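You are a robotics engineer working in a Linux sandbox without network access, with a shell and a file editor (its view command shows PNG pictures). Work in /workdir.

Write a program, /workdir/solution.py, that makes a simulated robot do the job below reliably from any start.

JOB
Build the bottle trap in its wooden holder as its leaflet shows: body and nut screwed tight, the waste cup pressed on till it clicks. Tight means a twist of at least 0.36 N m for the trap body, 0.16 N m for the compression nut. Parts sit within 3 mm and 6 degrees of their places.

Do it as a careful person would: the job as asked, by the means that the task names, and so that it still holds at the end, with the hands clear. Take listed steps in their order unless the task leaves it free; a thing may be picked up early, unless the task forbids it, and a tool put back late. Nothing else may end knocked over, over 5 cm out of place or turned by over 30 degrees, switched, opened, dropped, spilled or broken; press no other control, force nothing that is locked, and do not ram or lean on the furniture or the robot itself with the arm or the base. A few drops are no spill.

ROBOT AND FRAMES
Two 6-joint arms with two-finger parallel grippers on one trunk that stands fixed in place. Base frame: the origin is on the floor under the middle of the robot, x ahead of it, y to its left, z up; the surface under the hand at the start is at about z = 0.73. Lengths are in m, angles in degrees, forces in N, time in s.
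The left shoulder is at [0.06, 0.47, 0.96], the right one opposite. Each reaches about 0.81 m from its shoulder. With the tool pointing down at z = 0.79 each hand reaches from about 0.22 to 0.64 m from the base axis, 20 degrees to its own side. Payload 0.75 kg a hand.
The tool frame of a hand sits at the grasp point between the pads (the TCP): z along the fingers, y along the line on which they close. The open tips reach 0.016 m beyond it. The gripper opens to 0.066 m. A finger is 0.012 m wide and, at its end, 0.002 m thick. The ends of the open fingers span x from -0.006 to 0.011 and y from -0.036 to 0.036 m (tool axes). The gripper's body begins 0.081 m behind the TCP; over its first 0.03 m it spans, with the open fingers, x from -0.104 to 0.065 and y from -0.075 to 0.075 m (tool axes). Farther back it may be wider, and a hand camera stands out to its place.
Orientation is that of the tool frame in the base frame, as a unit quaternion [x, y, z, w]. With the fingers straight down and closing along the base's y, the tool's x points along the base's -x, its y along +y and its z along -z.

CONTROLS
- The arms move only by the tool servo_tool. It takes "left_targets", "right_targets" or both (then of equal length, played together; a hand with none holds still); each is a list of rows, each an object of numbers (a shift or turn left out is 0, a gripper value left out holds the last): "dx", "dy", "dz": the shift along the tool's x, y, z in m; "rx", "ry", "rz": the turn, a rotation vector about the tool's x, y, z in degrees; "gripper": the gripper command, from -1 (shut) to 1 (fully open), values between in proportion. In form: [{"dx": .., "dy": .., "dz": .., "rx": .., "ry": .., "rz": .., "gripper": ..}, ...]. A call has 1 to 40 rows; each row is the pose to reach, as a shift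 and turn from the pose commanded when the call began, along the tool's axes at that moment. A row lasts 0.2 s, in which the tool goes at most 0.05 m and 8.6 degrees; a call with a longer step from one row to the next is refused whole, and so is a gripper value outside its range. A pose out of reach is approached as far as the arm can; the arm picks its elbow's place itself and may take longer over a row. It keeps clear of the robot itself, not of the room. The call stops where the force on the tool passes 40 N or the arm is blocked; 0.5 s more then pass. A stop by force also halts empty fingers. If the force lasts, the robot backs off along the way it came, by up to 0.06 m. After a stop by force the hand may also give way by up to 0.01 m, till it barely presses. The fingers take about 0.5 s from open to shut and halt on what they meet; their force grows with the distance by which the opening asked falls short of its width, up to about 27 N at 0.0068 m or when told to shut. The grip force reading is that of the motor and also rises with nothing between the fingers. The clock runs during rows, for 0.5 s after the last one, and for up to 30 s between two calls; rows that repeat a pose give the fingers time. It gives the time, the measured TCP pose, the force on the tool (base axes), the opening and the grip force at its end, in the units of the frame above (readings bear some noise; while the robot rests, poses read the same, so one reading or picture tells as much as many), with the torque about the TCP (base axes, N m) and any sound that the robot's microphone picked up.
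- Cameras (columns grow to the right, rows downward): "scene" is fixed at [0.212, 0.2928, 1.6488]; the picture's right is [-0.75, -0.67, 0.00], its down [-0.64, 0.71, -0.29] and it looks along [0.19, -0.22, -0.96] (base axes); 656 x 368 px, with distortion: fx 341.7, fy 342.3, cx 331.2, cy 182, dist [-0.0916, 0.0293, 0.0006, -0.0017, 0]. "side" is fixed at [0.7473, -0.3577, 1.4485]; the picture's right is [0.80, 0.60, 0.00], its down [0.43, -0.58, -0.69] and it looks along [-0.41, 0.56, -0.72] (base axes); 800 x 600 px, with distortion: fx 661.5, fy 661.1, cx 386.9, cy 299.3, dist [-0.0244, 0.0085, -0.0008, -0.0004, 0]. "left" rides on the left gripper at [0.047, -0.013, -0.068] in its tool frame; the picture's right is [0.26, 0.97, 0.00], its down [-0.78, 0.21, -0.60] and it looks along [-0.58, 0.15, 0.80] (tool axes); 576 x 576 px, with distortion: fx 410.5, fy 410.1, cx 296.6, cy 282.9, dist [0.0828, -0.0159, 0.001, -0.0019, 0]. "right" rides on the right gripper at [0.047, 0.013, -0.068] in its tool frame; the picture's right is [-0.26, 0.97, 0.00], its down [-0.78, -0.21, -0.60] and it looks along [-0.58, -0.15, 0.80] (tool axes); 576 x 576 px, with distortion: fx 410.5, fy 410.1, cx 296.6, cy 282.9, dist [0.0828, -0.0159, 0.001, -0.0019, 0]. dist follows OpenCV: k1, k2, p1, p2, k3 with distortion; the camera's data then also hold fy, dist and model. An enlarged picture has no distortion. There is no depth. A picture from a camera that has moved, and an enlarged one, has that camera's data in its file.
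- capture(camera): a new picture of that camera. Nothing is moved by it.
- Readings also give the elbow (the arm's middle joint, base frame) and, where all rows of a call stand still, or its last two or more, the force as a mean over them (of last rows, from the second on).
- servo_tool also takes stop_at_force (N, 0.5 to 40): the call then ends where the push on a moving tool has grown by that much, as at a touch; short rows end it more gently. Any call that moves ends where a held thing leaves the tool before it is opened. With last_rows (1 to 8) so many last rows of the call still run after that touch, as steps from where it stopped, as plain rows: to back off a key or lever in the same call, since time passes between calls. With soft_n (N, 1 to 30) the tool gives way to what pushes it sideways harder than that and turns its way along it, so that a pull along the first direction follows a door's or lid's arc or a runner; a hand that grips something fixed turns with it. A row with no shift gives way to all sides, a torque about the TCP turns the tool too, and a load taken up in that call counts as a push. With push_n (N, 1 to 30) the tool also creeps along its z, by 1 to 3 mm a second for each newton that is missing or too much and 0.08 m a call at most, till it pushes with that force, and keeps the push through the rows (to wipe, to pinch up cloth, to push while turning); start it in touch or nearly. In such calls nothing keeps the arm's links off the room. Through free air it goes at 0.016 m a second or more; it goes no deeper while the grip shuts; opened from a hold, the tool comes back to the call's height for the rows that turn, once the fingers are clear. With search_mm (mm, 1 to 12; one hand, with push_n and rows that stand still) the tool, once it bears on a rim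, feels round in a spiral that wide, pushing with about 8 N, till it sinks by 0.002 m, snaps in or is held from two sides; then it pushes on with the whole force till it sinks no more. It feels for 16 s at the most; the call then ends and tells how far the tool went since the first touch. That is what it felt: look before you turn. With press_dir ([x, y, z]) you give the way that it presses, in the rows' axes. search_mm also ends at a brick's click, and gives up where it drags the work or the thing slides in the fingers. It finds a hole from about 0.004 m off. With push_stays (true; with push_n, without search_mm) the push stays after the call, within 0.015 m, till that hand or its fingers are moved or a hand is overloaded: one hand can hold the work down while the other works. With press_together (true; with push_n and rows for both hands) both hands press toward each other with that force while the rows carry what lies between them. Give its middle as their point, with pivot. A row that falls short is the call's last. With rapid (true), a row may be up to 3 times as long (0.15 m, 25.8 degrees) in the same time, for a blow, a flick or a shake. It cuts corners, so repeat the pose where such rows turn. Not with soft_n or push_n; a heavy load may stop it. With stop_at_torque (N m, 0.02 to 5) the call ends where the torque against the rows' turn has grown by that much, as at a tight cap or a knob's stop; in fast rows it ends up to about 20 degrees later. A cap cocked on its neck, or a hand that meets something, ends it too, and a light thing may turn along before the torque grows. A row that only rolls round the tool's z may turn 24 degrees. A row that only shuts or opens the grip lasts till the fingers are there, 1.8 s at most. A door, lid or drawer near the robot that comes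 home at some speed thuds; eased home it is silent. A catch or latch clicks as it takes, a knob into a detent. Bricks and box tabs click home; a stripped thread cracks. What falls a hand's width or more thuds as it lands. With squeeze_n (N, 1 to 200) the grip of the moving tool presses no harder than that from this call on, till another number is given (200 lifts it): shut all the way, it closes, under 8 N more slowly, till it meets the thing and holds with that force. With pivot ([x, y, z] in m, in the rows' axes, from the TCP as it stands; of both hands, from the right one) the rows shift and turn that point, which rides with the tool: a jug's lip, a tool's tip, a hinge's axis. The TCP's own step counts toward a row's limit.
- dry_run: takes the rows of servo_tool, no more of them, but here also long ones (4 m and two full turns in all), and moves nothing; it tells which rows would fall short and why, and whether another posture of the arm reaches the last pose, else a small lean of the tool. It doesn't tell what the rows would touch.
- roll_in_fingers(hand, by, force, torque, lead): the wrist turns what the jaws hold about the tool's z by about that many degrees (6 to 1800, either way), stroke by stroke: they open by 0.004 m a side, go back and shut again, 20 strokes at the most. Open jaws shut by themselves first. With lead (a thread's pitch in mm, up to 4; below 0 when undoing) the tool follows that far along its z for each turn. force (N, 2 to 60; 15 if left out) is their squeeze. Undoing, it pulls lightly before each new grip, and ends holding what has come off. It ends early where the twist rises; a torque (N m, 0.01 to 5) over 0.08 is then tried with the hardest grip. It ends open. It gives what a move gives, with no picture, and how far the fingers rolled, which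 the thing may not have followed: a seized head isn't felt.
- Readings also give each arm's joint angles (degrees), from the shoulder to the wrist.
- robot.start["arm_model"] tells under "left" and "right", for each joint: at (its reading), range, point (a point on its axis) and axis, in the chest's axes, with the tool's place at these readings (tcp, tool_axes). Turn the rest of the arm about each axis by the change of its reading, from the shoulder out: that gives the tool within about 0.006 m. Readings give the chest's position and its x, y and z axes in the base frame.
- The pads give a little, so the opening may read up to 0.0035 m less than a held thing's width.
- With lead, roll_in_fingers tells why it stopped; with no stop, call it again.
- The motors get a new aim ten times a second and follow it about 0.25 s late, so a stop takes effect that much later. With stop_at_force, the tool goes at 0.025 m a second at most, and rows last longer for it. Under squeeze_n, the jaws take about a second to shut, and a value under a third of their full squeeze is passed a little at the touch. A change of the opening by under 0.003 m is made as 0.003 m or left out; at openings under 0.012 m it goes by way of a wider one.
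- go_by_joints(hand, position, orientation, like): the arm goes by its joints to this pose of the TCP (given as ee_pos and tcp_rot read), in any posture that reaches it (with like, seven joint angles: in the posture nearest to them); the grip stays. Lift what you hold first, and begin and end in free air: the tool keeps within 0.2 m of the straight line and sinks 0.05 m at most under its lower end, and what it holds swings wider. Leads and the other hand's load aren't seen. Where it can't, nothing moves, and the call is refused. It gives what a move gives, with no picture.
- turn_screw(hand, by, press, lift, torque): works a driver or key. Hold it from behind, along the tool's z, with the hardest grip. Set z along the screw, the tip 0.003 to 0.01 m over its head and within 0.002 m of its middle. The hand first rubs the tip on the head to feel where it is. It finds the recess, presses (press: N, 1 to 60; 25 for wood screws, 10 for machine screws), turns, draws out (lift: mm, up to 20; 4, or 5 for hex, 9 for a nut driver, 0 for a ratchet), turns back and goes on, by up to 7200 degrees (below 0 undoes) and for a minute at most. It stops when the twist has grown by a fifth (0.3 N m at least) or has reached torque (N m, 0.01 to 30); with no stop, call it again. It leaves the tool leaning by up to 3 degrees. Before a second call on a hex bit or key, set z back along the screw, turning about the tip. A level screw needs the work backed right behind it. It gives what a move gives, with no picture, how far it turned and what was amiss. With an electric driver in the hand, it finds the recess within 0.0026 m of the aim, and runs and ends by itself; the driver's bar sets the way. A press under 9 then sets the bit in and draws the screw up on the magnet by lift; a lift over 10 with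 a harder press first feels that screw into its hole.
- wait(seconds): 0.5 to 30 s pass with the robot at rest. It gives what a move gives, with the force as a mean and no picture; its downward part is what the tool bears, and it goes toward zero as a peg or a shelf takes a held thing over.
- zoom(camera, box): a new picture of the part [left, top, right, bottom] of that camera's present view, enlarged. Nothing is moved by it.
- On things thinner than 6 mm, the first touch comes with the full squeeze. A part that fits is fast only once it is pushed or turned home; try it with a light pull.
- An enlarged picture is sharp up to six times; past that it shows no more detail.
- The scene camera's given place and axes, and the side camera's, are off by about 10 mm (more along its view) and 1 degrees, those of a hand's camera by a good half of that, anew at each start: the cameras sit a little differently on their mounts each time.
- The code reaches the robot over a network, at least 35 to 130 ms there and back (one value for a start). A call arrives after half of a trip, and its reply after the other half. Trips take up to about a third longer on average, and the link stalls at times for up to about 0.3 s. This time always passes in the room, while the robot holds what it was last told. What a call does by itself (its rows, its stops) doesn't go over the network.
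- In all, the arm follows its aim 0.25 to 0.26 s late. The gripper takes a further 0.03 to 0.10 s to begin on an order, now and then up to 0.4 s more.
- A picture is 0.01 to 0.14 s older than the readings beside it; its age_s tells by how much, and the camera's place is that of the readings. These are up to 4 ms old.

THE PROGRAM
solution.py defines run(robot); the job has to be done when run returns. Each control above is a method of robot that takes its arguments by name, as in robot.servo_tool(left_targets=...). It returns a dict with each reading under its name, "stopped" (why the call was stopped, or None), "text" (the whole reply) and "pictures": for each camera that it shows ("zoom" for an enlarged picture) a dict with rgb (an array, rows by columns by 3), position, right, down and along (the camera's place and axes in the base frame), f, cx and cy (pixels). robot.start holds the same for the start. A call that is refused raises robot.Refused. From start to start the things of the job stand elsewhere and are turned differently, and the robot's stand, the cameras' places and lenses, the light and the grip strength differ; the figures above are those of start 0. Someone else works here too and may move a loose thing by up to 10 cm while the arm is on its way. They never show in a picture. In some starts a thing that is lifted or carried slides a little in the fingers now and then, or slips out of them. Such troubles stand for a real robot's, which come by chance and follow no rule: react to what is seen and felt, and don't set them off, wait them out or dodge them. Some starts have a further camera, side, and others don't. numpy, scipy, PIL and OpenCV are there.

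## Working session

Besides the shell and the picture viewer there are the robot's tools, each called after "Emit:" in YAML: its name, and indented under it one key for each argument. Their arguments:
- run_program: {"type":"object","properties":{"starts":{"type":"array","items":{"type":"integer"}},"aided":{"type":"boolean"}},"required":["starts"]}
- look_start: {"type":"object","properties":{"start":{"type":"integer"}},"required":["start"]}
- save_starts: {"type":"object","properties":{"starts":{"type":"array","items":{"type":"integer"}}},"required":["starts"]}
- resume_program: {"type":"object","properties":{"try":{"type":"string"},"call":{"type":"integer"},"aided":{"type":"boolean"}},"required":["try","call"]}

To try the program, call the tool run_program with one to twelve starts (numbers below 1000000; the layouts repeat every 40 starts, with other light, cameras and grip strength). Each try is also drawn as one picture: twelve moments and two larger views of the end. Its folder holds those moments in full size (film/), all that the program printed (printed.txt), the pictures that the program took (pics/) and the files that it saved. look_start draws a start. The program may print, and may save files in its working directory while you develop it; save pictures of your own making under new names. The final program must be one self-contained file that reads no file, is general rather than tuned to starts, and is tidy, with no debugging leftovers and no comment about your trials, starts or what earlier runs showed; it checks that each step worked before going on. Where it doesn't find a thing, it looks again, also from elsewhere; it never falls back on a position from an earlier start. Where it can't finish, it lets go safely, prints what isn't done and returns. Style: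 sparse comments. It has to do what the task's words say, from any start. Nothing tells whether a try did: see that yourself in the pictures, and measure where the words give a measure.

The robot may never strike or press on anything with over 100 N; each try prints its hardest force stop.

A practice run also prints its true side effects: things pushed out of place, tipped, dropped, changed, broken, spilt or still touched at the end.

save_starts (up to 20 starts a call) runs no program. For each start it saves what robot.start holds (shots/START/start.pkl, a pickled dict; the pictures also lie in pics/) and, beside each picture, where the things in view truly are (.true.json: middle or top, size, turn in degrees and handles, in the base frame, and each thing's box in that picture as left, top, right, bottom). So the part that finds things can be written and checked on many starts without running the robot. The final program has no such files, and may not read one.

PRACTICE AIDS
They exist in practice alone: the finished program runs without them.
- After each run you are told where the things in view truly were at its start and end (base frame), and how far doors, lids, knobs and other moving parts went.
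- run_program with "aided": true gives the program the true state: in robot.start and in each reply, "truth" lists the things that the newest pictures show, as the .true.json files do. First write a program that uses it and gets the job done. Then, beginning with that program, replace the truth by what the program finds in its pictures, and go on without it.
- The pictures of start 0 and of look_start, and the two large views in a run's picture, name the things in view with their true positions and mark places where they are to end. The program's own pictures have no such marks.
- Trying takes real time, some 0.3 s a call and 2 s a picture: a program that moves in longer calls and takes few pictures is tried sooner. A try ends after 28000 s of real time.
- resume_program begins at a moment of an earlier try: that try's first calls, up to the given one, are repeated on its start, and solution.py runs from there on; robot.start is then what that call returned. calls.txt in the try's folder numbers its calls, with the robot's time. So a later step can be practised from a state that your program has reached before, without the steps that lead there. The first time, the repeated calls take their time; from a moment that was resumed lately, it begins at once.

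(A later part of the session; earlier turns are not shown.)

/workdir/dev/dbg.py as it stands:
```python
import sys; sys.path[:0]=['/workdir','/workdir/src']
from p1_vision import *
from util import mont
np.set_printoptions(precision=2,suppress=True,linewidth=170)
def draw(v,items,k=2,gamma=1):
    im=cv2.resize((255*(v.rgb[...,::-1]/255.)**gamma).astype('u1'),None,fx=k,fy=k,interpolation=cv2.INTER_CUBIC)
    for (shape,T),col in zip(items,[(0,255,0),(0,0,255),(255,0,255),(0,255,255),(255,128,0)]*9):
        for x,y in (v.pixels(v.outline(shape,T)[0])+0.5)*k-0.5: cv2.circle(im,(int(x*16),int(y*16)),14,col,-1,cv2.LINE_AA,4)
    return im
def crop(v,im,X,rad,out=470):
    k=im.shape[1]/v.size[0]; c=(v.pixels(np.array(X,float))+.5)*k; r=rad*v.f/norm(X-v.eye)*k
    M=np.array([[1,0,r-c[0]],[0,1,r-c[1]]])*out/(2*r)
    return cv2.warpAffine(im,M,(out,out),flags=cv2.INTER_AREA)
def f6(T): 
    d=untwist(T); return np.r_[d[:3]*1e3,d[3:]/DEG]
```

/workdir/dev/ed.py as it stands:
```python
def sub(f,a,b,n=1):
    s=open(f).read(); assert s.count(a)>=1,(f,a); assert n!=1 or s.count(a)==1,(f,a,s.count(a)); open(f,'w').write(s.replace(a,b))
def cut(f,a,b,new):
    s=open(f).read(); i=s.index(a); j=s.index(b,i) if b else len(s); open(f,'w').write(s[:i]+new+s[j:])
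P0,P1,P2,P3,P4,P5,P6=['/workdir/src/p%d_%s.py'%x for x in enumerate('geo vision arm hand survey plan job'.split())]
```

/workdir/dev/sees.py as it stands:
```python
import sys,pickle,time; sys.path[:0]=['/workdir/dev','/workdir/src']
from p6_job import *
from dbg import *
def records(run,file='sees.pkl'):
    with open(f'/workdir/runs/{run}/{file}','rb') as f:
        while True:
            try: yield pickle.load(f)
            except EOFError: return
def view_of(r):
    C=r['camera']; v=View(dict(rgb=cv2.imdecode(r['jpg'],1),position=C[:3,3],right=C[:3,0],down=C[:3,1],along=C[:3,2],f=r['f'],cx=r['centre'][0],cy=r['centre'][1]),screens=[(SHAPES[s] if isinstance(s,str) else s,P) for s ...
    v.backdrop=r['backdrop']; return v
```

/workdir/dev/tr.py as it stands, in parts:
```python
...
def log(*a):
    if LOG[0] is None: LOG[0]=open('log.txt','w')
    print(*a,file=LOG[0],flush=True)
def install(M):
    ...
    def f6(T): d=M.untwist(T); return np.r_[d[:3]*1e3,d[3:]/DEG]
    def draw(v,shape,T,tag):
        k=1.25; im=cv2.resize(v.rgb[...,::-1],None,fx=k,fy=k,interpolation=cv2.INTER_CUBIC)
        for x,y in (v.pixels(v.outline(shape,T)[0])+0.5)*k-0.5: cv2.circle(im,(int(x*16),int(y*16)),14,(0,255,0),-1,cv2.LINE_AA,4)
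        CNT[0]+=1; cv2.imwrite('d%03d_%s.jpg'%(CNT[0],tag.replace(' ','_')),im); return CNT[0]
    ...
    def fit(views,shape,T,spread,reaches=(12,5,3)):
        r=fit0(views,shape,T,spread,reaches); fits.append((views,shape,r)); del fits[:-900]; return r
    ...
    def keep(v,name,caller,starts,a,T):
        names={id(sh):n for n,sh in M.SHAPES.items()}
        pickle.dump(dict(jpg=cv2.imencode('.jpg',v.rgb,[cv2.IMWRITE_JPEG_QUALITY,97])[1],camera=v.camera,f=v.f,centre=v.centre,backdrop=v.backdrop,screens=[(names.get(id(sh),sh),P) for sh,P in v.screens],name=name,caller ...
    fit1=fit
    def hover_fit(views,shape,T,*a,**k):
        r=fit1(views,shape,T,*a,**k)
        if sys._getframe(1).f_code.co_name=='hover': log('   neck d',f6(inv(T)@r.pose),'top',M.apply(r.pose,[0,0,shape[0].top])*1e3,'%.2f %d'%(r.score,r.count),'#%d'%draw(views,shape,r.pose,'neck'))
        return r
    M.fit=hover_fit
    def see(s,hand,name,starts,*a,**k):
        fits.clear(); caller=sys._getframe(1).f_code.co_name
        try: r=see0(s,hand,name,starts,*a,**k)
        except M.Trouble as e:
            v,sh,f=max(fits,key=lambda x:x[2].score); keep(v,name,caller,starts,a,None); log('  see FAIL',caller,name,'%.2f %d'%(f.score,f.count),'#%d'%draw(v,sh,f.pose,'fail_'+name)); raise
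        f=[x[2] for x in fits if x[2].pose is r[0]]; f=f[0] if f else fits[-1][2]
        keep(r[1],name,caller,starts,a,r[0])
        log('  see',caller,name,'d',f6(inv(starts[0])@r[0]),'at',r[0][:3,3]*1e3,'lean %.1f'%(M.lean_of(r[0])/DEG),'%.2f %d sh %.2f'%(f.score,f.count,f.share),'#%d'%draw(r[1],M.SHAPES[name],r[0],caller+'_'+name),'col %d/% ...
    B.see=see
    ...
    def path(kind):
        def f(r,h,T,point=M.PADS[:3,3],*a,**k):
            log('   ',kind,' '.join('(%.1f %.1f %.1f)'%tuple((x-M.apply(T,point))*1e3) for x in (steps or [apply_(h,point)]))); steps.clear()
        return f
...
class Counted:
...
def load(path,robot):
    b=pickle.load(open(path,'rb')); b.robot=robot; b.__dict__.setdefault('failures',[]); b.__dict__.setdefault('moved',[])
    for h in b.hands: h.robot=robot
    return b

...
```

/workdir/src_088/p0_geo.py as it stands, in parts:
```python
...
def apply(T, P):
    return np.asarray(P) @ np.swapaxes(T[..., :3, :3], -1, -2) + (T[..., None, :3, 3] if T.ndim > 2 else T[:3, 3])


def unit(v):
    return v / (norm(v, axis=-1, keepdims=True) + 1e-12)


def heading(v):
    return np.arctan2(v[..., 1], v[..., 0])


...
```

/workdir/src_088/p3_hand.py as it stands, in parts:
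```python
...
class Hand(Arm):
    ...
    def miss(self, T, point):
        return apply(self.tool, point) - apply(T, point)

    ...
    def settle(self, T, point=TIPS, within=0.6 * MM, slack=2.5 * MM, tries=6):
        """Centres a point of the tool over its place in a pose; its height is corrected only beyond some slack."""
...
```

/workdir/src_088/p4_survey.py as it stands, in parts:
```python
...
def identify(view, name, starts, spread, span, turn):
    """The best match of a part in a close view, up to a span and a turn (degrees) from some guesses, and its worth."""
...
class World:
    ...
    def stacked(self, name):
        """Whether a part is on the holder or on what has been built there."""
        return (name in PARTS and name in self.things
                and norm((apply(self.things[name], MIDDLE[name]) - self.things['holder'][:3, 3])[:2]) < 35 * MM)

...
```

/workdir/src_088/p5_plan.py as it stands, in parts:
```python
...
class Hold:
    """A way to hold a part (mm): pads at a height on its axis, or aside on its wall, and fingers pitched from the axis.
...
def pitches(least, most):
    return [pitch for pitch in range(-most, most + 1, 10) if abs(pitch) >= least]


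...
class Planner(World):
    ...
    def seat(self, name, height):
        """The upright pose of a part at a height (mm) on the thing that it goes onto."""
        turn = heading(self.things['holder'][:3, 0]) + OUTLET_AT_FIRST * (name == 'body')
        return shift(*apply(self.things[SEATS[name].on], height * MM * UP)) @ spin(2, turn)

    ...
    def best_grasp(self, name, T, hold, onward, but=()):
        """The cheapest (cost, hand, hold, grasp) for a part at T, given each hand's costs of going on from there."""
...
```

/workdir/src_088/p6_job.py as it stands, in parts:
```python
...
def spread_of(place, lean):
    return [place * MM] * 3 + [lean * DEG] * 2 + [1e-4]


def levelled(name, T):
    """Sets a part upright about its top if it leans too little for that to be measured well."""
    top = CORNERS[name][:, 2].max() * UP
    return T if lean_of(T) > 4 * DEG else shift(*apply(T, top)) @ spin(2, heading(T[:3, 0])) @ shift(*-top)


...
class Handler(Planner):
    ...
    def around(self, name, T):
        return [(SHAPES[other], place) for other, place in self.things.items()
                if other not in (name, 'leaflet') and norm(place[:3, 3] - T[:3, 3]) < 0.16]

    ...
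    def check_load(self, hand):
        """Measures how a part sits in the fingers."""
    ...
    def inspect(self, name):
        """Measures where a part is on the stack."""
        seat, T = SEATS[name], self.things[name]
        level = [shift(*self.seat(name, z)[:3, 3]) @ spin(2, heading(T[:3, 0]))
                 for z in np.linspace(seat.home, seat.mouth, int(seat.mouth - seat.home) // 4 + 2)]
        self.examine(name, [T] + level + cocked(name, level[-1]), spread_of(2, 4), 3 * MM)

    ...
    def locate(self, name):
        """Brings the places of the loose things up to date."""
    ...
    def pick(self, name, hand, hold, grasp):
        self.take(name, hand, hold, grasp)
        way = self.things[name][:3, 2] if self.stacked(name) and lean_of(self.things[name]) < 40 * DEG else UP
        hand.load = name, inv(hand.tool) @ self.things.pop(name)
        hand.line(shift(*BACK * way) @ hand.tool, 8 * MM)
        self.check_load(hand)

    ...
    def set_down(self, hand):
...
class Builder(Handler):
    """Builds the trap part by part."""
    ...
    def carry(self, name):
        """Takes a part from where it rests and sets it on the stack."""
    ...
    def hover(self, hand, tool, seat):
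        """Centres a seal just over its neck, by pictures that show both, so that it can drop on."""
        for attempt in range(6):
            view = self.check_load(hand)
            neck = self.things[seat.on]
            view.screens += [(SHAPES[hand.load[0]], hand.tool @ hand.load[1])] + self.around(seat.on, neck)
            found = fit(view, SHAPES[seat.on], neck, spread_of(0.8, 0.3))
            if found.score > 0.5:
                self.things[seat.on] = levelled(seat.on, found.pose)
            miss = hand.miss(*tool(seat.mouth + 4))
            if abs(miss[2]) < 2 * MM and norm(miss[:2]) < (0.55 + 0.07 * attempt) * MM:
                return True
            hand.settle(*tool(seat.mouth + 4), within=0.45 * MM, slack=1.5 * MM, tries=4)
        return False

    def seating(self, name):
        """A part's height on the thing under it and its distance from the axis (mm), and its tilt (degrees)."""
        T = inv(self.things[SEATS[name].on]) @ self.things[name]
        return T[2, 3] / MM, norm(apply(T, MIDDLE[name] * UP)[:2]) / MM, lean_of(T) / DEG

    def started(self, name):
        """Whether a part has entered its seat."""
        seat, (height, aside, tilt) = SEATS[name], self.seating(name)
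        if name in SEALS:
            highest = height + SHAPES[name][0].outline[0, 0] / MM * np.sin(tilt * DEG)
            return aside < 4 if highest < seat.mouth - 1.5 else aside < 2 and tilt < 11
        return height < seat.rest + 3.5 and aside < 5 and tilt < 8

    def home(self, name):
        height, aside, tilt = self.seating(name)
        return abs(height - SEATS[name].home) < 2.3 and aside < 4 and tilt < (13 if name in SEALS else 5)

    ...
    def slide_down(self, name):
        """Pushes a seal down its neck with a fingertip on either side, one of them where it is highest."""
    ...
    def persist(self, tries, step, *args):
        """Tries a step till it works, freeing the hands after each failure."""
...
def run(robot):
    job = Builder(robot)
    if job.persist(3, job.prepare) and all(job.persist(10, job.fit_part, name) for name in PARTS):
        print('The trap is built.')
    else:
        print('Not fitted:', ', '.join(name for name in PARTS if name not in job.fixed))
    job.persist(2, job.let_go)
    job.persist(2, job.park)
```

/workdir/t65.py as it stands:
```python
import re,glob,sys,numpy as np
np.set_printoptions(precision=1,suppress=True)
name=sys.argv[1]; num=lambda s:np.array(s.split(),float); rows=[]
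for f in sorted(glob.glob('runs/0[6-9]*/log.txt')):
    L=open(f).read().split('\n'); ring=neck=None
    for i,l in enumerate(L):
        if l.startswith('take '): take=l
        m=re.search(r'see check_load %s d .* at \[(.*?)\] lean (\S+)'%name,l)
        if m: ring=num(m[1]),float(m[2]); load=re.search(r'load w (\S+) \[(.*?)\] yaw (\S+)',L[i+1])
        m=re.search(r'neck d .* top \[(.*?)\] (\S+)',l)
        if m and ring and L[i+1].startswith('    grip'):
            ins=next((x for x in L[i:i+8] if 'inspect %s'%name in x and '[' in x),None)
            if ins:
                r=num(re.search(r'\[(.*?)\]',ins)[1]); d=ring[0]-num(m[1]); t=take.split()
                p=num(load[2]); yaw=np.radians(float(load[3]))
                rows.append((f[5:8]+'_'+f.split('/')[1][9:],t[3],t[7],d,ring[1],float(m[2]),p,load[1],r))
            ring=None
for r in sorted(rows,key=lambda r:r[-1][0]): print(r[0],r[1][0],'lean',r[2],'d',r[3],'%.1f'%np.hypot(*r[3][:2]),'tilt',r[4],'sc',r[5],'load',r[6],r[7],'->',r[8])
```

```bash
cd /workdir && cat > t66.py <<'E'
import sys,glob,time; sys.path[:0]=['dev','src']
from sees import *
import tr
name='tube seal'
for d in sorted(glob.glob('runs/0[7-9]*/tube.pkl')):
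    run=d.split('/')[1]; b=tr.load(d,None); neck=b.things['tube']; R=[r for r in records(run) if r['name']==name and r['T'] is not None]
    for r,n in zip(R,R[1:]):
        if r['caller']=='check_load' and n['caller']=='examine' and abs(r['T'][2,3]-0.91)<0.006:
            tool=min((r['camera']@inv(h.camera) for h in b.hands),key=lambda t:abs(norm((apply(t,PADS[:3,3])-r['T'][:3,3])[:2])-0.0184))
            pinch=unit((apply(tool,PADS[:3,3])-r['T'][:3,3])*[1,1,0]); cam=unit((tool[:3,0]-tool[:3,0]@pinch*pinch)*[1,1,0])
            T=n['T']; high=-T[:3,2]*[1,1,0]; off=(T[:3,3]-r['T'][:3,3])*1e3
            v=view_of(r); v.screens+=[(SHAPES[name],r['T'])]+b.around('tube',neck)
            f=fit(v,SHAPES['tube'],neck,spread_of(.8,.3)); t=time.time(); N,w=identify(v,'tube',[neck],spread_of(.8,.3),3*MM,0); t=time.time()-t
            m=(r['T'][:3,3]-apply(N,105*MM*UP))*1e3
            print(run[:3]+'_'+run[9:],'neck %.2f %.2f moved %.1f'%(f.score,w,norm(apply(N,105*MM*UP)-apply(f.pose,105*MM*UP))*1e3),'miss(pinch,cam,z) %+.1f %+.1f %.1f'%(m@pinch,m@cam,m[2]),'pitch %.0f'%(np.arcsin(tool[2,0])/DEG),'-> z %.0f'%((T[2,3]-neck[2,3])*1e3),'high(pinch,cam) %+.0f %+.0f'%(high@pinch/DEG,high@cam/DEG),'%.1fs'%t,flush=True)
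E
python t66.py | sort -t'>' -k2
```

```text
088_61 neck 0.77 0.78 moved 0.1 miss(pinch,cam,z) +0.6 -0.4 5.7 pitch -32 -> z 100 high(pinch,cam) +11 +26 0.1s
088_62 neck 0.77 0.77 moved 0.0 miss(pinch,cam,z) -0.5 +0.2 4.5 pitch -5 -> z 100 high(pinch,cam) +17 -17 0.1s
088_61 neck 0.38 0.55 moved 2.0 miss(pinch,cam,z) -2.0 +0.8 2.5 pitch -29 -> z 100 high(pinch,cam) +27 -7 0.1s
088_61 neck 0.51 0.56 moved 1.1 miss(pinch,cam,z) +0.3 -0.1 4.0 pitch -21 -> z 100 high(pinch,cam) +7 +22 0.1s
088_61 neck 0.78 0.50 moved 0.0 miss(pinch,cam,z) +1.0 -0.4 2.5 pitch -30 -> z 100 high(pinch,cam) -11 +14 0.1s
071_15 neck 0.50 0.85 moved 2.7 miss(pinch,cam,z) +0.5 +0.5 -0.8 pitch -9 -> z 100 high(pinch,cam) -16 -9 0.1s
088_60 neck 0.79 0.79 moved 0.0 miss(pinch,cam,z) +0.5 +0.1 5.2 pitch 28 -> z 66 high(pinch,cam) -10 +6 0.1s
085_29 neck 0.83 0.81 moved 0.1 miss(pinch,cam,z) +0.4 -0.3 3.9 pitch -0 -> z 67 high(pinch,cam) +0 -0 0.1s
086_29 neck 0.82 0.82 moved 0.2 miss(pinch,cam,z) -0.1 +0.3 3.0 pitch 0 -> z 67 high(pinch,cam) +0 -0 0.1s
082_94 neck 0.82 0.80 moved 0.1 miss(pinch,cam,z) -0.3 -0.1 3.8 pitch -9 -> z 67 high(pinch,cam) -0 -0 0.1s
079_53 neck 0.81 0.82 moved 0.0 miss(pinch,cam,z) +0.2 -0.1 4.6 pitch -0 -> z 67 high(pinch,cam) -0 -12 0.1s
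088_62 neck 0.73 0.74 moved 0.0 miss(pinch,cam,z) +0.4 +0.6 5.7 pitch -7 -> z 67 high(pinch,cam) -1 -0 0.1s
071_15 neck 0.84 0.83 moved 0.0 miss(pinch,cam,z) +0.3 +0.2 -0.3 pitch -10 -> z 68 high(pinch,cam) +0 +0 0.1s
070_16 neck 0.48 0.80 moved 1.4 miss(pinch,cam,z) -0.8 -0.5 -1.5 pitch -21 -> z 68 high(pinch,cam) +0 -0 0.1s
072_48 neck 0.74 0.75 moved 0.0 miss(pinch,cam,z) -0.3 -0.4 2.6 pitch 0 -> z 68 high(pinch,cam) +0 -1 0.1s
072_44 neck 0.82 0.83 moved 0.0 miss(pinch,cam,z) +0.5 -0.1 4.4 pitch 0 -> z 68 high(pinch,cam) +1 -12 0.1s
071_19 neck 0.80 0.80 moved 0.0 miss(pinch,cam,z) -0.2 -0.8 1.8 pitch 2 -> z 68 high(pinch,cam) +3 +4 0.1s
079_50 neck 0.79 0.78 moved 0.1 miss(pinch,cam,z) -0.3 +0.8 2.5 pitch -22 -> z 68 high(pinch,cam) -0 +0 0.1s
082_130 neck 0.77 0.52 moved 0.0 miss(pinch,cam,z) +0.1 -0.3 3.3 pitch -21 -> z 68 high(pinch,cam) -0 +0 0.1s
085_68 neck 0.80 0.80 moved 0.1 miss(pinch,cam,z) +0.1 -0.2 2.1 pitch -20 -> z 68 high(pinch,cam) -0 +0 0.1s
088_61 neck 0.26 0.61 moved 1.2 miss(pinch,cam,z) +0.1 -0.2 2.8 pitch -21 -> z 68 high(pinch,cam) -0 +0 0.1s
072_46 neck 0.77 0.77 moved 0.2 miss(pinch,cam,z) -0.3 +0.1 5.0 pitch -2 -> z 68 high(pinch,cam) -0 -0 0.1s
085_69 neck 0.73 0.73 moved 0.0 miss(pinch,cam,z) -0.1 +0.1 4.8 pitch -0 -> z 68 high(pinch,cam) -2 +4 0.1s
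073_40 neck 0.83 0.83 moved 0.0 miss(pinch,cam,z) -0.1 +0.4 5.6 pitch 1 -> z 68 high(pinch,cam) -3 +4 0.1s
079_55 neck 0.81 0.81 moved 0.0 miss(pinch,cam,z) -0.5 +0.3 4.4 pitch -6 -> z 68 high(pinch,cam) -4 +3 0.1s
072_40 neck 0.82 0.81 moved 0.0 miss(pinch,cam,z) +0.1 -0.3 3.8 pitch 0 -> z 68 high(pinch,cam) -5 +3 0.1s
079_57 neck 0.80 0.61 moved 0.1 miss(pinch,cam,z) -0.3 -0.0 2.9 pitch -20 -> z 95 high(pinch,cam) +10 +13 0.1s
074_44 neck 0.80 0.80 moved 0.0 miss(pinch,cam,z) -0.5 +0.1 4.8 pitch 0 -> z 96 high(pinch,cam) +4 -15 0.1s
088_67 neck 0.77 0.64 moved 0.0 miss(pinch,cam,z) -0.2 +0.1 4.8 pitch -18 -> z 96 high(pinch,cam) +9 -3 0.1s
079_56 neck 0.64 0.65 moved 0.8 miss(pinch,cam,z) +0.3 +0.0 3.2 pitch -19 -> z 97 high(pinch,cam) -10 +9 0.1s
071_14 neck 0.87 0.87 moved 0.0 miss(pinch,cam,z) +1.2 +0.4 -1.2 pitch -10 -> z 97 high(pinch,cam) -17 -9 0.1s
072_42 neck 0.86 0.85 moved 0.0 miss(pinch,cam,z) +0.2 -0.4 5.8 pitch -1 -> z 97 high(pinch,cam) -5 +12 0.1s
082_90 neck 0.69 0.63 moved 0.5 miss(pinch,cam,z) +0.4 +0.0 4.8 pitch -20 -> z 97 high(pinch,cam) -5 -13 0.1s
079_47 neck 0.42 0.82 moved 1.0 miss(pinch,cam,z) -0.2 +0.1 4.7 pitch -0 -> z 98 high(pinch,cam) +10 +13 0.1s
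085_63 neck 0.83 0.83 moved 0.0 miss(pinch,cam,z) +0.3 +0.2 3.4 pitch -2 -> z 98 high(pinch,cam) +2 -21 0.1s
072_52 neck 0.79 0.68 moved 0.0 miss(pinch,cam,z) +0.5 -0.4 5.6 pitch -11 -> z 98 high(pinch,cam) -13 +7 0.1s
088_60 neck 0.73 0.74 moved 0.1 miss(pinch,cam,z) -0.2 -0.4 4.4 pitch 0 -> z 99 high(pinch,cam) +14 +12 0.1s
085_68 neck 0.80 0.59 moved 0.0 miss(pinch,cam,z) +0.1 +0.1 4.9 pitch -21 -> z 99 high(pinch,cam) +15 +4 0.1s
070_16 neck 0.57 0.97 moved 1.0 miss(pinch,cam,z) -0.1 +0.3 -0.4 pitch 30 -> z 99 high(pinch,cam) -20 -2 0.1s
```

```bash
cd /workdir && sed -n 1,130p src/p3_hand.py; python t65.py 'bowl seal' | awk '{print}' | cut -c1-130 | tail -16; python t65.py 'bowl seal' | wc -l; grep -n "nut is not tight" -B22 -A22 runs/088_start67/log.txt | grep "wind\|stroke\|take\|!!\|inspect" | cut -c1-260
```

```text
from p1_vision import *
from p2_arm import *


# ------------------------------------------------------------------- hands

OPEN = 66 * MM
LEAD = 2 * MM
JAM = 0.45
TIPS = np.array([3.6, 0, 14.7]) * MM
PADS = shift(*TIPS)


def screwed(T, centre, angles):
    """A pose after clockwise turns down the thread about an upright axis."""
    poses = shift(*centre) @ spin(2, -angles) @ shift(*-centre) @ T
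    poses[..., 2, 3] -= LEAD * angles / (2 * np.pi)
    return poses


def frame_in(lens, camera, point, radius):
    """The zoom box that shows a ball round a point."""
    size, X = np.array(lens['rgb'].shape[1::-1]), apply(inv(camera), point)
    half = size / 2 * np.clip(2 * radius * lens['f'] / X[2] / size.min(), 1 / 6, 1)
    middle = np.clip(X[:2] / X[2] * lens['f'] + [lens['cx'], lens['cy']], half, size - half)
    return np.r_[middle - half, middle + half].tolist()


class Hand(Arm):
    """An arm with its gripper and camera."""

    STIFFNESS = np.array([118, 126, 196, 33, 86, 20.0])

    def __init__(self, robot, side):
        super().__init__(robot, side)
        self.lens, self.load, self.backdrop = robot.start['pictures'][side], None, None

    def look(self, point=None, radius=None, screens=()):
        camera = self.tool @ self.camera
        if point is None:
            picture = self.robot.capture(camera=self.side)['pictures'][self.side]
        else:
            box = frame_in(self.lens, camera, point, radius)
            picture = self.robot.zoom(camera=self.side, box=box)['pictures']['zoom']
        view = View(picture, camera, [(finger_solids(self.width), self.tool)] + list(screens))
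        view.backdrop = self.backdrop = view.backdrop if self.backdrop is None else self.backdrop
        return view

    def find_mount(self, views):
        """Places the camera on the hand by where it sees the open fingers."""
        rgb = np.median([view.rgb for view in views], 0).astype(np.uint8)
        view = View(dict({key: self.lens[key] for key in ('position', 'right', 'down', 'along', 'f', 'cx', 'cy')},
                         rgb=rgb), self.camera)
        spread = [5 * MM] * 3 + [0.5 * DEG] * 3
        found = max((search(view, finger_outline(self.width), shift(z=z * MM), spread, 10 * MM)
                     for z in range(-12, 13, 3)), key=lambda found: found.score)
        self.mount = inv(found.pose) @ self.camera if found.score > 0.8 else self.camera
        self.error[15:] = 0

    def sight(self, q, view, found, place):
        """Notes where the camera was, from its view of a fixed thing whose place is known."""
        seen = place @ inv(found.pose) @ view.camera
        cover = inv(found.information + np.eye(6)) + np.diag([0.2 * MM] * 3 + [0.08 * DEG] * 3) ** 2
        self.sightings.append((q, seen, place, np.linalg.cholesky(inv(cover)).T))

    def grip(self, width):
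        self.relax()
        self.send([self.aim] * 2, width)

    def relax(self):
        """Centres the command in the friction band, so that the arm doesn't creep."""
        middle = self.q + self.friction(self.q).mean(0)
        self.send([(self.aim + middle) / 2, middle])

    def miss(self, T, point):
        return apply(self.tool, point) - apply(T, point)

    def steer(self, T, point, weights=(1, 1, 1)):
        """Goes to a pose nearby, and trims the command by what is still missing there."""
        self.line(T)
        gap = np.r_[-self.miss(T, point) * weights, rotvec(T[:3, :3] @ self.tool[:3, :3].T)]
        J = self.jacobian(self.q, point)
        self.trim = np.clip(self.trim + 0.3 * np.linalg.solve(J.T @ J + 1e-3 * np.eye(6), J.T @ gap),
                            -0.5 * DEG, 0.5 * DEG)

    def settle(self, T, point=TIPS, within=0.6 * MM, slack=2.5 * MM, tries=6):
        """Centres a point of the tool over its place in a pose; its height is corrected only beyond some slack."""
        for _ in range(tries):
            miss = self.miss(T, point)
            off = abs(miss[2]) > slack
            if norm(miss[:2]) < within and not off:
                break
            self.steer(shift(z=np.clip(miss[2] - 0.4 * MM, -0.7 * slack, 0.4 * slack)) @ T, point, (1, 1, 0.5 * off))

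    def lower(self, T, point=TIPS, step=2.5 * MM, patience=3, feel=0.0):
        """Lets the tool down to a pose in small steps; where it is held up, it feels about. Returns what is left."""
        lowest, stalls = self.miss(T, point)[2], 0
        while lowest > 0 and stalls < patience:
            aside = feel * np.sqrt(max(stalls - 1, 0)) * np.array([np.cos(2.4 * stalls), np.sin(2.4 * stalls)])
            height = max(lowest - step, -0.5 * MM) - min(stalls, 3) * MM
            self.steer(shift(*aside, height) @ T, point, (1, 1, 0))
            height = self.miss(T, point)[2]
            lowest, stalls = min(lowest, height), 0 if height < lowest - 0.7 * MM else stalls + 1
        return lowest

    def bear_down(self, T, force):
        """Presses the fingertips down with a force, keeping them in line with a pose."""
        q = self.joints_for(shift(z=self.miss(T, TIPS)[2]) @ T)
        lead, band = -force * self.jacobian(q, TIPS)[2] / self.STIFFNESS, self.friction(q)
        lead += band.mean(0) + np.clip(lead / (0.3 * DEG), -1, 1) * (band[1] - band[0]) / 2
        self.send(np.linspace(self.aim, q + lead, 4)[[1, 2, 3, 3]])
        return norm(self.reply[self.side + '_wrist_force'])

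    def twist(self):
        """The clockwise torque of the last joint."""
        wrench = np.r_[self.reply[self.side + '_wrist_force'], self.reply[self.side + '_torque']]
        return self.jacobian(self.q)[:, 5] @ wrench

    def wind(self, T, centre, angle, free, step, torque):
        """Turns a gripped screw part till it resists, in small steps past a free angle. Returns angle and torque."""
        gone = reached = 0
        while gone < angle and reached <= torque:
            loose = gone + 15 * DEG < free
            last, gone = gone, min(gone + (15 * DEG if loose else step), angle)
            angles = np.linspace(last, gone, int((gone - last) / (6 * DEG)) + 2)[1:]
            self.follow(self.joints_for(screwed(T, centre, angles)))
            reached = self.twist()
            if loose and reached < JAM:
                reached = 0
        return gone, reached
071_14 r lean 0 d [-0.1 -0.2  2.9] 0.2 tilt 0.1 sc 0.84 load [  3.3 -26.7  14.6] 3.8 -> [44.1  0.6  0. ]
071_15 l lean 0 d [-0.3  0.2  1. ] 0.4 tilt 0.1 sc 0.84 load [  3.4 -26.9  18.2] 3.1 -> [44.1  0.5  0. ]
085_29 l lean 0 d [ 0.  -0.4  4.9] 0.4 tilt 0.3 sc 0.73 load [  3.3 -26.8  16.6] 3.6 -> [44.1  0.3  0. ]
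088_62 l lean 0 d [0. 0. 3.] 0.0 tilt 0.3 sc 0.74 load [  3.1 -27.   17.4] 3.6 -> [44.1  0.4  0. ]
079_50 r lean 10 d [ 0.7 -0.3  3.9] 0.8 tilt 0.2 sc 0.74 load [ 3.5 27.2 16.4] 3.8 -> [44.2  0.6  0. ]
079_53 r lean 0 d [ 0.  -0.4  4.8] 0.4 tilt 0.3 sc 0.78 load [ 2.8 27.  15. ] 3.6 -> [44.2  0.2  0. ]
079_56 r lean 10 d [-0.1 -0.4  3.6] 0.4 tilt 0.1 sc 0.77 load [  4.  -26.6  16.3] 3.5 -> [44.2  0.6  0. ]
085_63 r lean 0 d [ 0.6 -0.2  4.4] 0.6 tilt 0.3 sc 0.81 load [ 3.1 27.2 15. ] 3.8 -> [44.2  0.6  0. ]
072_40 l lean 0 d [ 0.4 -0.1  4.7] 0.4 tilt 0.1 sc 0.78 load [  3.1 -26.8  16.1] 3.8 -> [44.3  0.5  0. ]
077_45 l lean 66 d [ 0.  -0.7  4.2] 0.7 tilt 0.2 sc 0.74 load [ 3.4 27.1 15.9] 3.6 -> [44.3  0.3  0. ]
079_55 l lean 0 d [0.2 0.2 2.7] 0.3 tilt 0.2 sc 0.77 load [  3.2 -26.9  16.6] 3.8 -> [44.3  0.4  0. ]
082_90 r lean 10 d [-0.2  0.1  5.8] 0.2 tilt 0.2 sc 0.82 load [ 3.9 27.  16.8] 3.2 -> [44.3  0.7  0. ]
079_57 l lean 10 d [ 0.3 -0.2  3.8] 0.4 tilt 0.1 sc 0.73 load [  3.3 -27.   17.2] 3.6 -> [44.4  0.9  0. ]
071_19 l lean 0 d [0.  0.1 1.8] 0.1 tilt 0.2 sc 0.73 load [  2.9 -27.   14.3] 3.8 -> [50.1  0.8 12.3]
088_67 l lean 10 d [0.3 0.2 6. ] 0.4 tilt 0.1 sc 0.76 load [  3.3 -27.   17.3] 3.1 -> [50.8  0.4 11.7]
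078_41 r lean 10 d [-0.5 -0.1  7. ] 0.5 tilt 0.1 sc 0.36 load [ 2.8 27.1 16.5] 3.7 -> [51.4  1.2 14. ]
34
254-    wind 130.0 torques 0.02 0.03 0.05 0.00 0.01 -0.03 0.04 0.05 0.05 w 52.6 F [-17.7  13.6  -2.6]
258-    wind 124.00000000000007 torques -0.01 -0.02 0.01 0.02 0.07 0.11 0.08 0.09 0.13 0.07 0.14 0.12 0.13 0.25 0.22 0.13 0.15 0.21 0.18 0.29 w 51.1 F [ 2.4 -2.4  8.8]
261-  inspect nut [55.1  1.1  0. ] t=1289 c=727
262-  stroke nut left 30
263-take nut left w 53 lean 20 [47.4 41.7 62.2 -6.4 55.9 20.7] t=1289 c=727
271-    wind 29.999999999999996 torques -0.00 0.03 0.03 0.01 0.05 -0.05 -0.02 0.01 -0.00 -0.01 0.01 -0.01 w 52.3 F [-14.6  13.7   0. ]
273:   !! fit_part: the nut is not tight
278-  inspect nut [54.9  1.3  0. ] t=1348 c=764
279-  stroke nut left 120
280-take nut left w 53 lean 20 [ 52.1  52.5  42.1 -20.   77.5  76. ] t=1348 c=764
288-    wind 100.00000000000006 torques 0.06 0.05 0.09 0.04 0.07 0.02 0.02 0.08 0.03 0.01 0.04 -0.00 0.01 0.05 0.02 0.03 0.03 0.02 0.04 0.02 0.17 0.21 0.18 0.23 0.32 w 51.6 F [-17.3  13.8   1.4]
291-  inspect nut [54.4  1.1  0. ] t=1419 c=811
292-  stroke nut left 30
293-take nut left w 53 lean 20 [ 48.7  42.7  60.6 -10.6  58.   33.5] t=1419 c=811
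```

```bash
cd /workdir && cat > e.py <<'E'
import sys,re; sys.path[:0]=['dev']
from ed import *
cut(P6,"        for attempt in range(6):\n            view = self.check_load(hand)","    def seating(",'''        for attempt in range(7):
            view = self.check_load(hand)
            neck = self.things[seat.on]
            view.screens += [(SHAPES[hand.load[0]], hand.tool @ hand.load[1])] + self.around(seat.on, neck)
            neck, worth = identify(view, seat.on, [neck], spread_of(0.8, 0.3), 3 * MM, 0)
            if worth > 0.46:
                self.things[seat.on] = levelled(seat.on, neck)
            miss, leeway = hand.miss(*tool(seat.mouth + 3)) / MM, 1 + 0.13 * attempt
            if abs(miss[2]) < 1.1 * leeway and norm(miss[:2]) < 0.55 * leeway:
                return True
            hand.settle(*tool(seat.mouth + 3), within=0.45 * MM, slack=1.1 * MM, tries=4)
        return False

''')
sub(P6,"job.persist(10, job.fit_part, name)","job.persist(14, job.fit_part, name)")
sub('dev/tr.py',"    M.fit=hover_fit\n","""    id0=M.identify
    def hover_id(view,name,starts,*a):
        r=id0(view,name,starts,*a)
        if sys._getframe(1).f_code.co_name=='hover': log('   neck d',f6(inv(starts[0])@r[0]),'top',M.apply(r[0],[0,0,M.SHAPES[name][0].top])*1e3,'%.2f 0'%r[1],'#%d'%draw(view,M.SHAPES[name],r[0],'neck'))
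        return r
    M.identify=hover_id
""")
E
python e.py; cat > t67.py <<'E'
import sys,glob,time; sys.path[:0]=['dev','src']
from sees import *
import tr
name='bowl seal'; o=[]
for d in sorted(glob.glob('runs/0[7-9]*/bowl.pkl')):
    run=d.split('/')[1]; b=tr.load(d,None); neck=b.things['bowl']; R=[r for r in records(run) if r['name']==name and r['T'] is not None]
    for r,n in zip(R,R[1:]):
        if r['caller']=='check_load' and n['caller']=='examine' and abs(r['T'][2,3]-0.8025)<0.006:
            v=view_of(r); v.screens+=[(SHAPES[name],r['T'])]+b.around('bowl',neck)
            f=fit(v,SHAPES['bowl'],neck,spread_of(.8,.3)); N,w=identify(v,'bowl',[neck],spread_of(.8,.3),3*MM,0)
            o.append('%.2f %.2f %.1f %.0f'%(f.score,w,norm(apply(N,60*MM*UP)-apply(f.pose,60*MM*UP))*1e3,heading((inv(neck)@N)[:3,0])/DEG))
print(' | '.join(o))
E
python t67.py; grep -n "import.*fit\b" src/p6_job.py; grep -c "[^_a-z]fit(" src/p6_job.py; cp dev/full.py solution.py
```

```text
0.75 0.75 0.0 0 | 0.83 0.83 0.0 -0 | 0.83 0.83 0.0 -0 | 0.52 0.72 1.0 0 | 0.75 0.75 0.0 -0 | 0.82 0.82 0.0 -0 | 0.81 0.81 0.0 -0 | 0.78 0.78 0.0 -0 | 0.67 0.67 0.0 0 | 0.70 0.70 0.0 -0 | 0.74 0.74 0.0 -0 | 0.79 0.78 0.0 -0 | 0.78 0.78 0.0 0 | 0.73 0.73 0.0 0 | 0.78 0.78 0.0 0 | 0.76 0.76 0.0 -0 | 0.77 0.77 0.0 -0 | 0.72 0.72 0.0 0 | 0.76 0.76 0.0 0 | 0.81 0.81 0.0 0 | 0.78 0.78 0.0 0 | 0.71 0.71 0.0 -0 | 0.79 0.79 0.0 -0 | 0.73 0.73 0.0 -0 | 0.72 0.72 0.0 0 | 0.77 0.77 0.0 -0 | 0.70 0.70 0.0 0 | 0.72 0.72 0.0 0 | 0.75 0.75 0.0 0
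2
```

```bash
cd /workdir && cat > dev/ring.py <<'E'
import sys; sys.path[:0]=['/workdir/dev','/workdir/src']
import tr, p6_job as M
from p6_job import *
PAR=[3,1.1]
def hover(self, hand, tool, seat):
    h,tol=PAR
    for attempt in range(7):
        view = self.check_load(hand)
        neck = self.things[seat.on]
        view.screens += [(SHAPES[hand.load[0]], hand.tool @ hand.load[1])] + self.around(seat.on, neck)
        neck, worth = M.identify(view, seat.on, [neck], spread_of(0.8, 0.3), 3 * MM, 0)
        if worth > 0.46:
            self.things[seat.on] = levelled(seat.on, neck)
        miss, leeway = hand.miss(*tool(seat.mouth + h)) / MM, 1 + 0.13 * attempt
        if abs(miss[2]) < tol * leeway and norm(miss[:2]) < 0.55 * leeway:
            tr.log.last=(h,attempt,worth,miss)
            return True
        hand.settle(*tool(seat.mouth + h), within=0.45 * MM, slack=tol * MM, tries=4)
    return False
def run(robot):
    M.Builder.hover=hover
    tr.install(M); job=M.Builder(tr.Counted(robot)); name='tube seal'
    job.persist(3,job.prepare)
    for n in ('bowl','body','tube'): job.persist(10,job.fit_part,n)
    OUT=Hold(4,41,pitches(0,30)); k=[0]
    def cycle():
        if job.stacked(name): job.inspect(name)
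        else: job.locate(name)
        if job.stacked(name):
            if job.started(name) and not job.home(name): job.slide_down(name); job.inspect(name)
            if job.home(name):
                job.things[name]=job.seat(name,67.8)
                cost,hand,hold,grasp=job.best_grasp(name,job.things[name],OUT,[(OUT.pitches[:,None]/(20*DEG))**2]*2,['tube'])
                job.pick(name,hand,hold,grasp); job.set_down(hand)
                job.locate(name)
        PAR[:]=[(3,1.1),(2,0.9),(4.5,1.1)][k[0]%3]; k[0]+=1; was=job.stacked(name); job.moved=[]; job.failures=[]
        job.carry(name)
        h,a,w,m=tr.log.last
        print('R %.1f att %d neck %.2f xy %.1f z %.1f %s ->'%(h,a,w,norm(m[:2]),h+m[2],'stack' if was else 'table'),np.round(job.seating(name),1))
    for i in range(12): job.persist(3,cycle)
    job.persist(2,job.let_go); job.persist(2,job.park)
E
cp dev/ring.py solution.py
```

```text
(no output)
```

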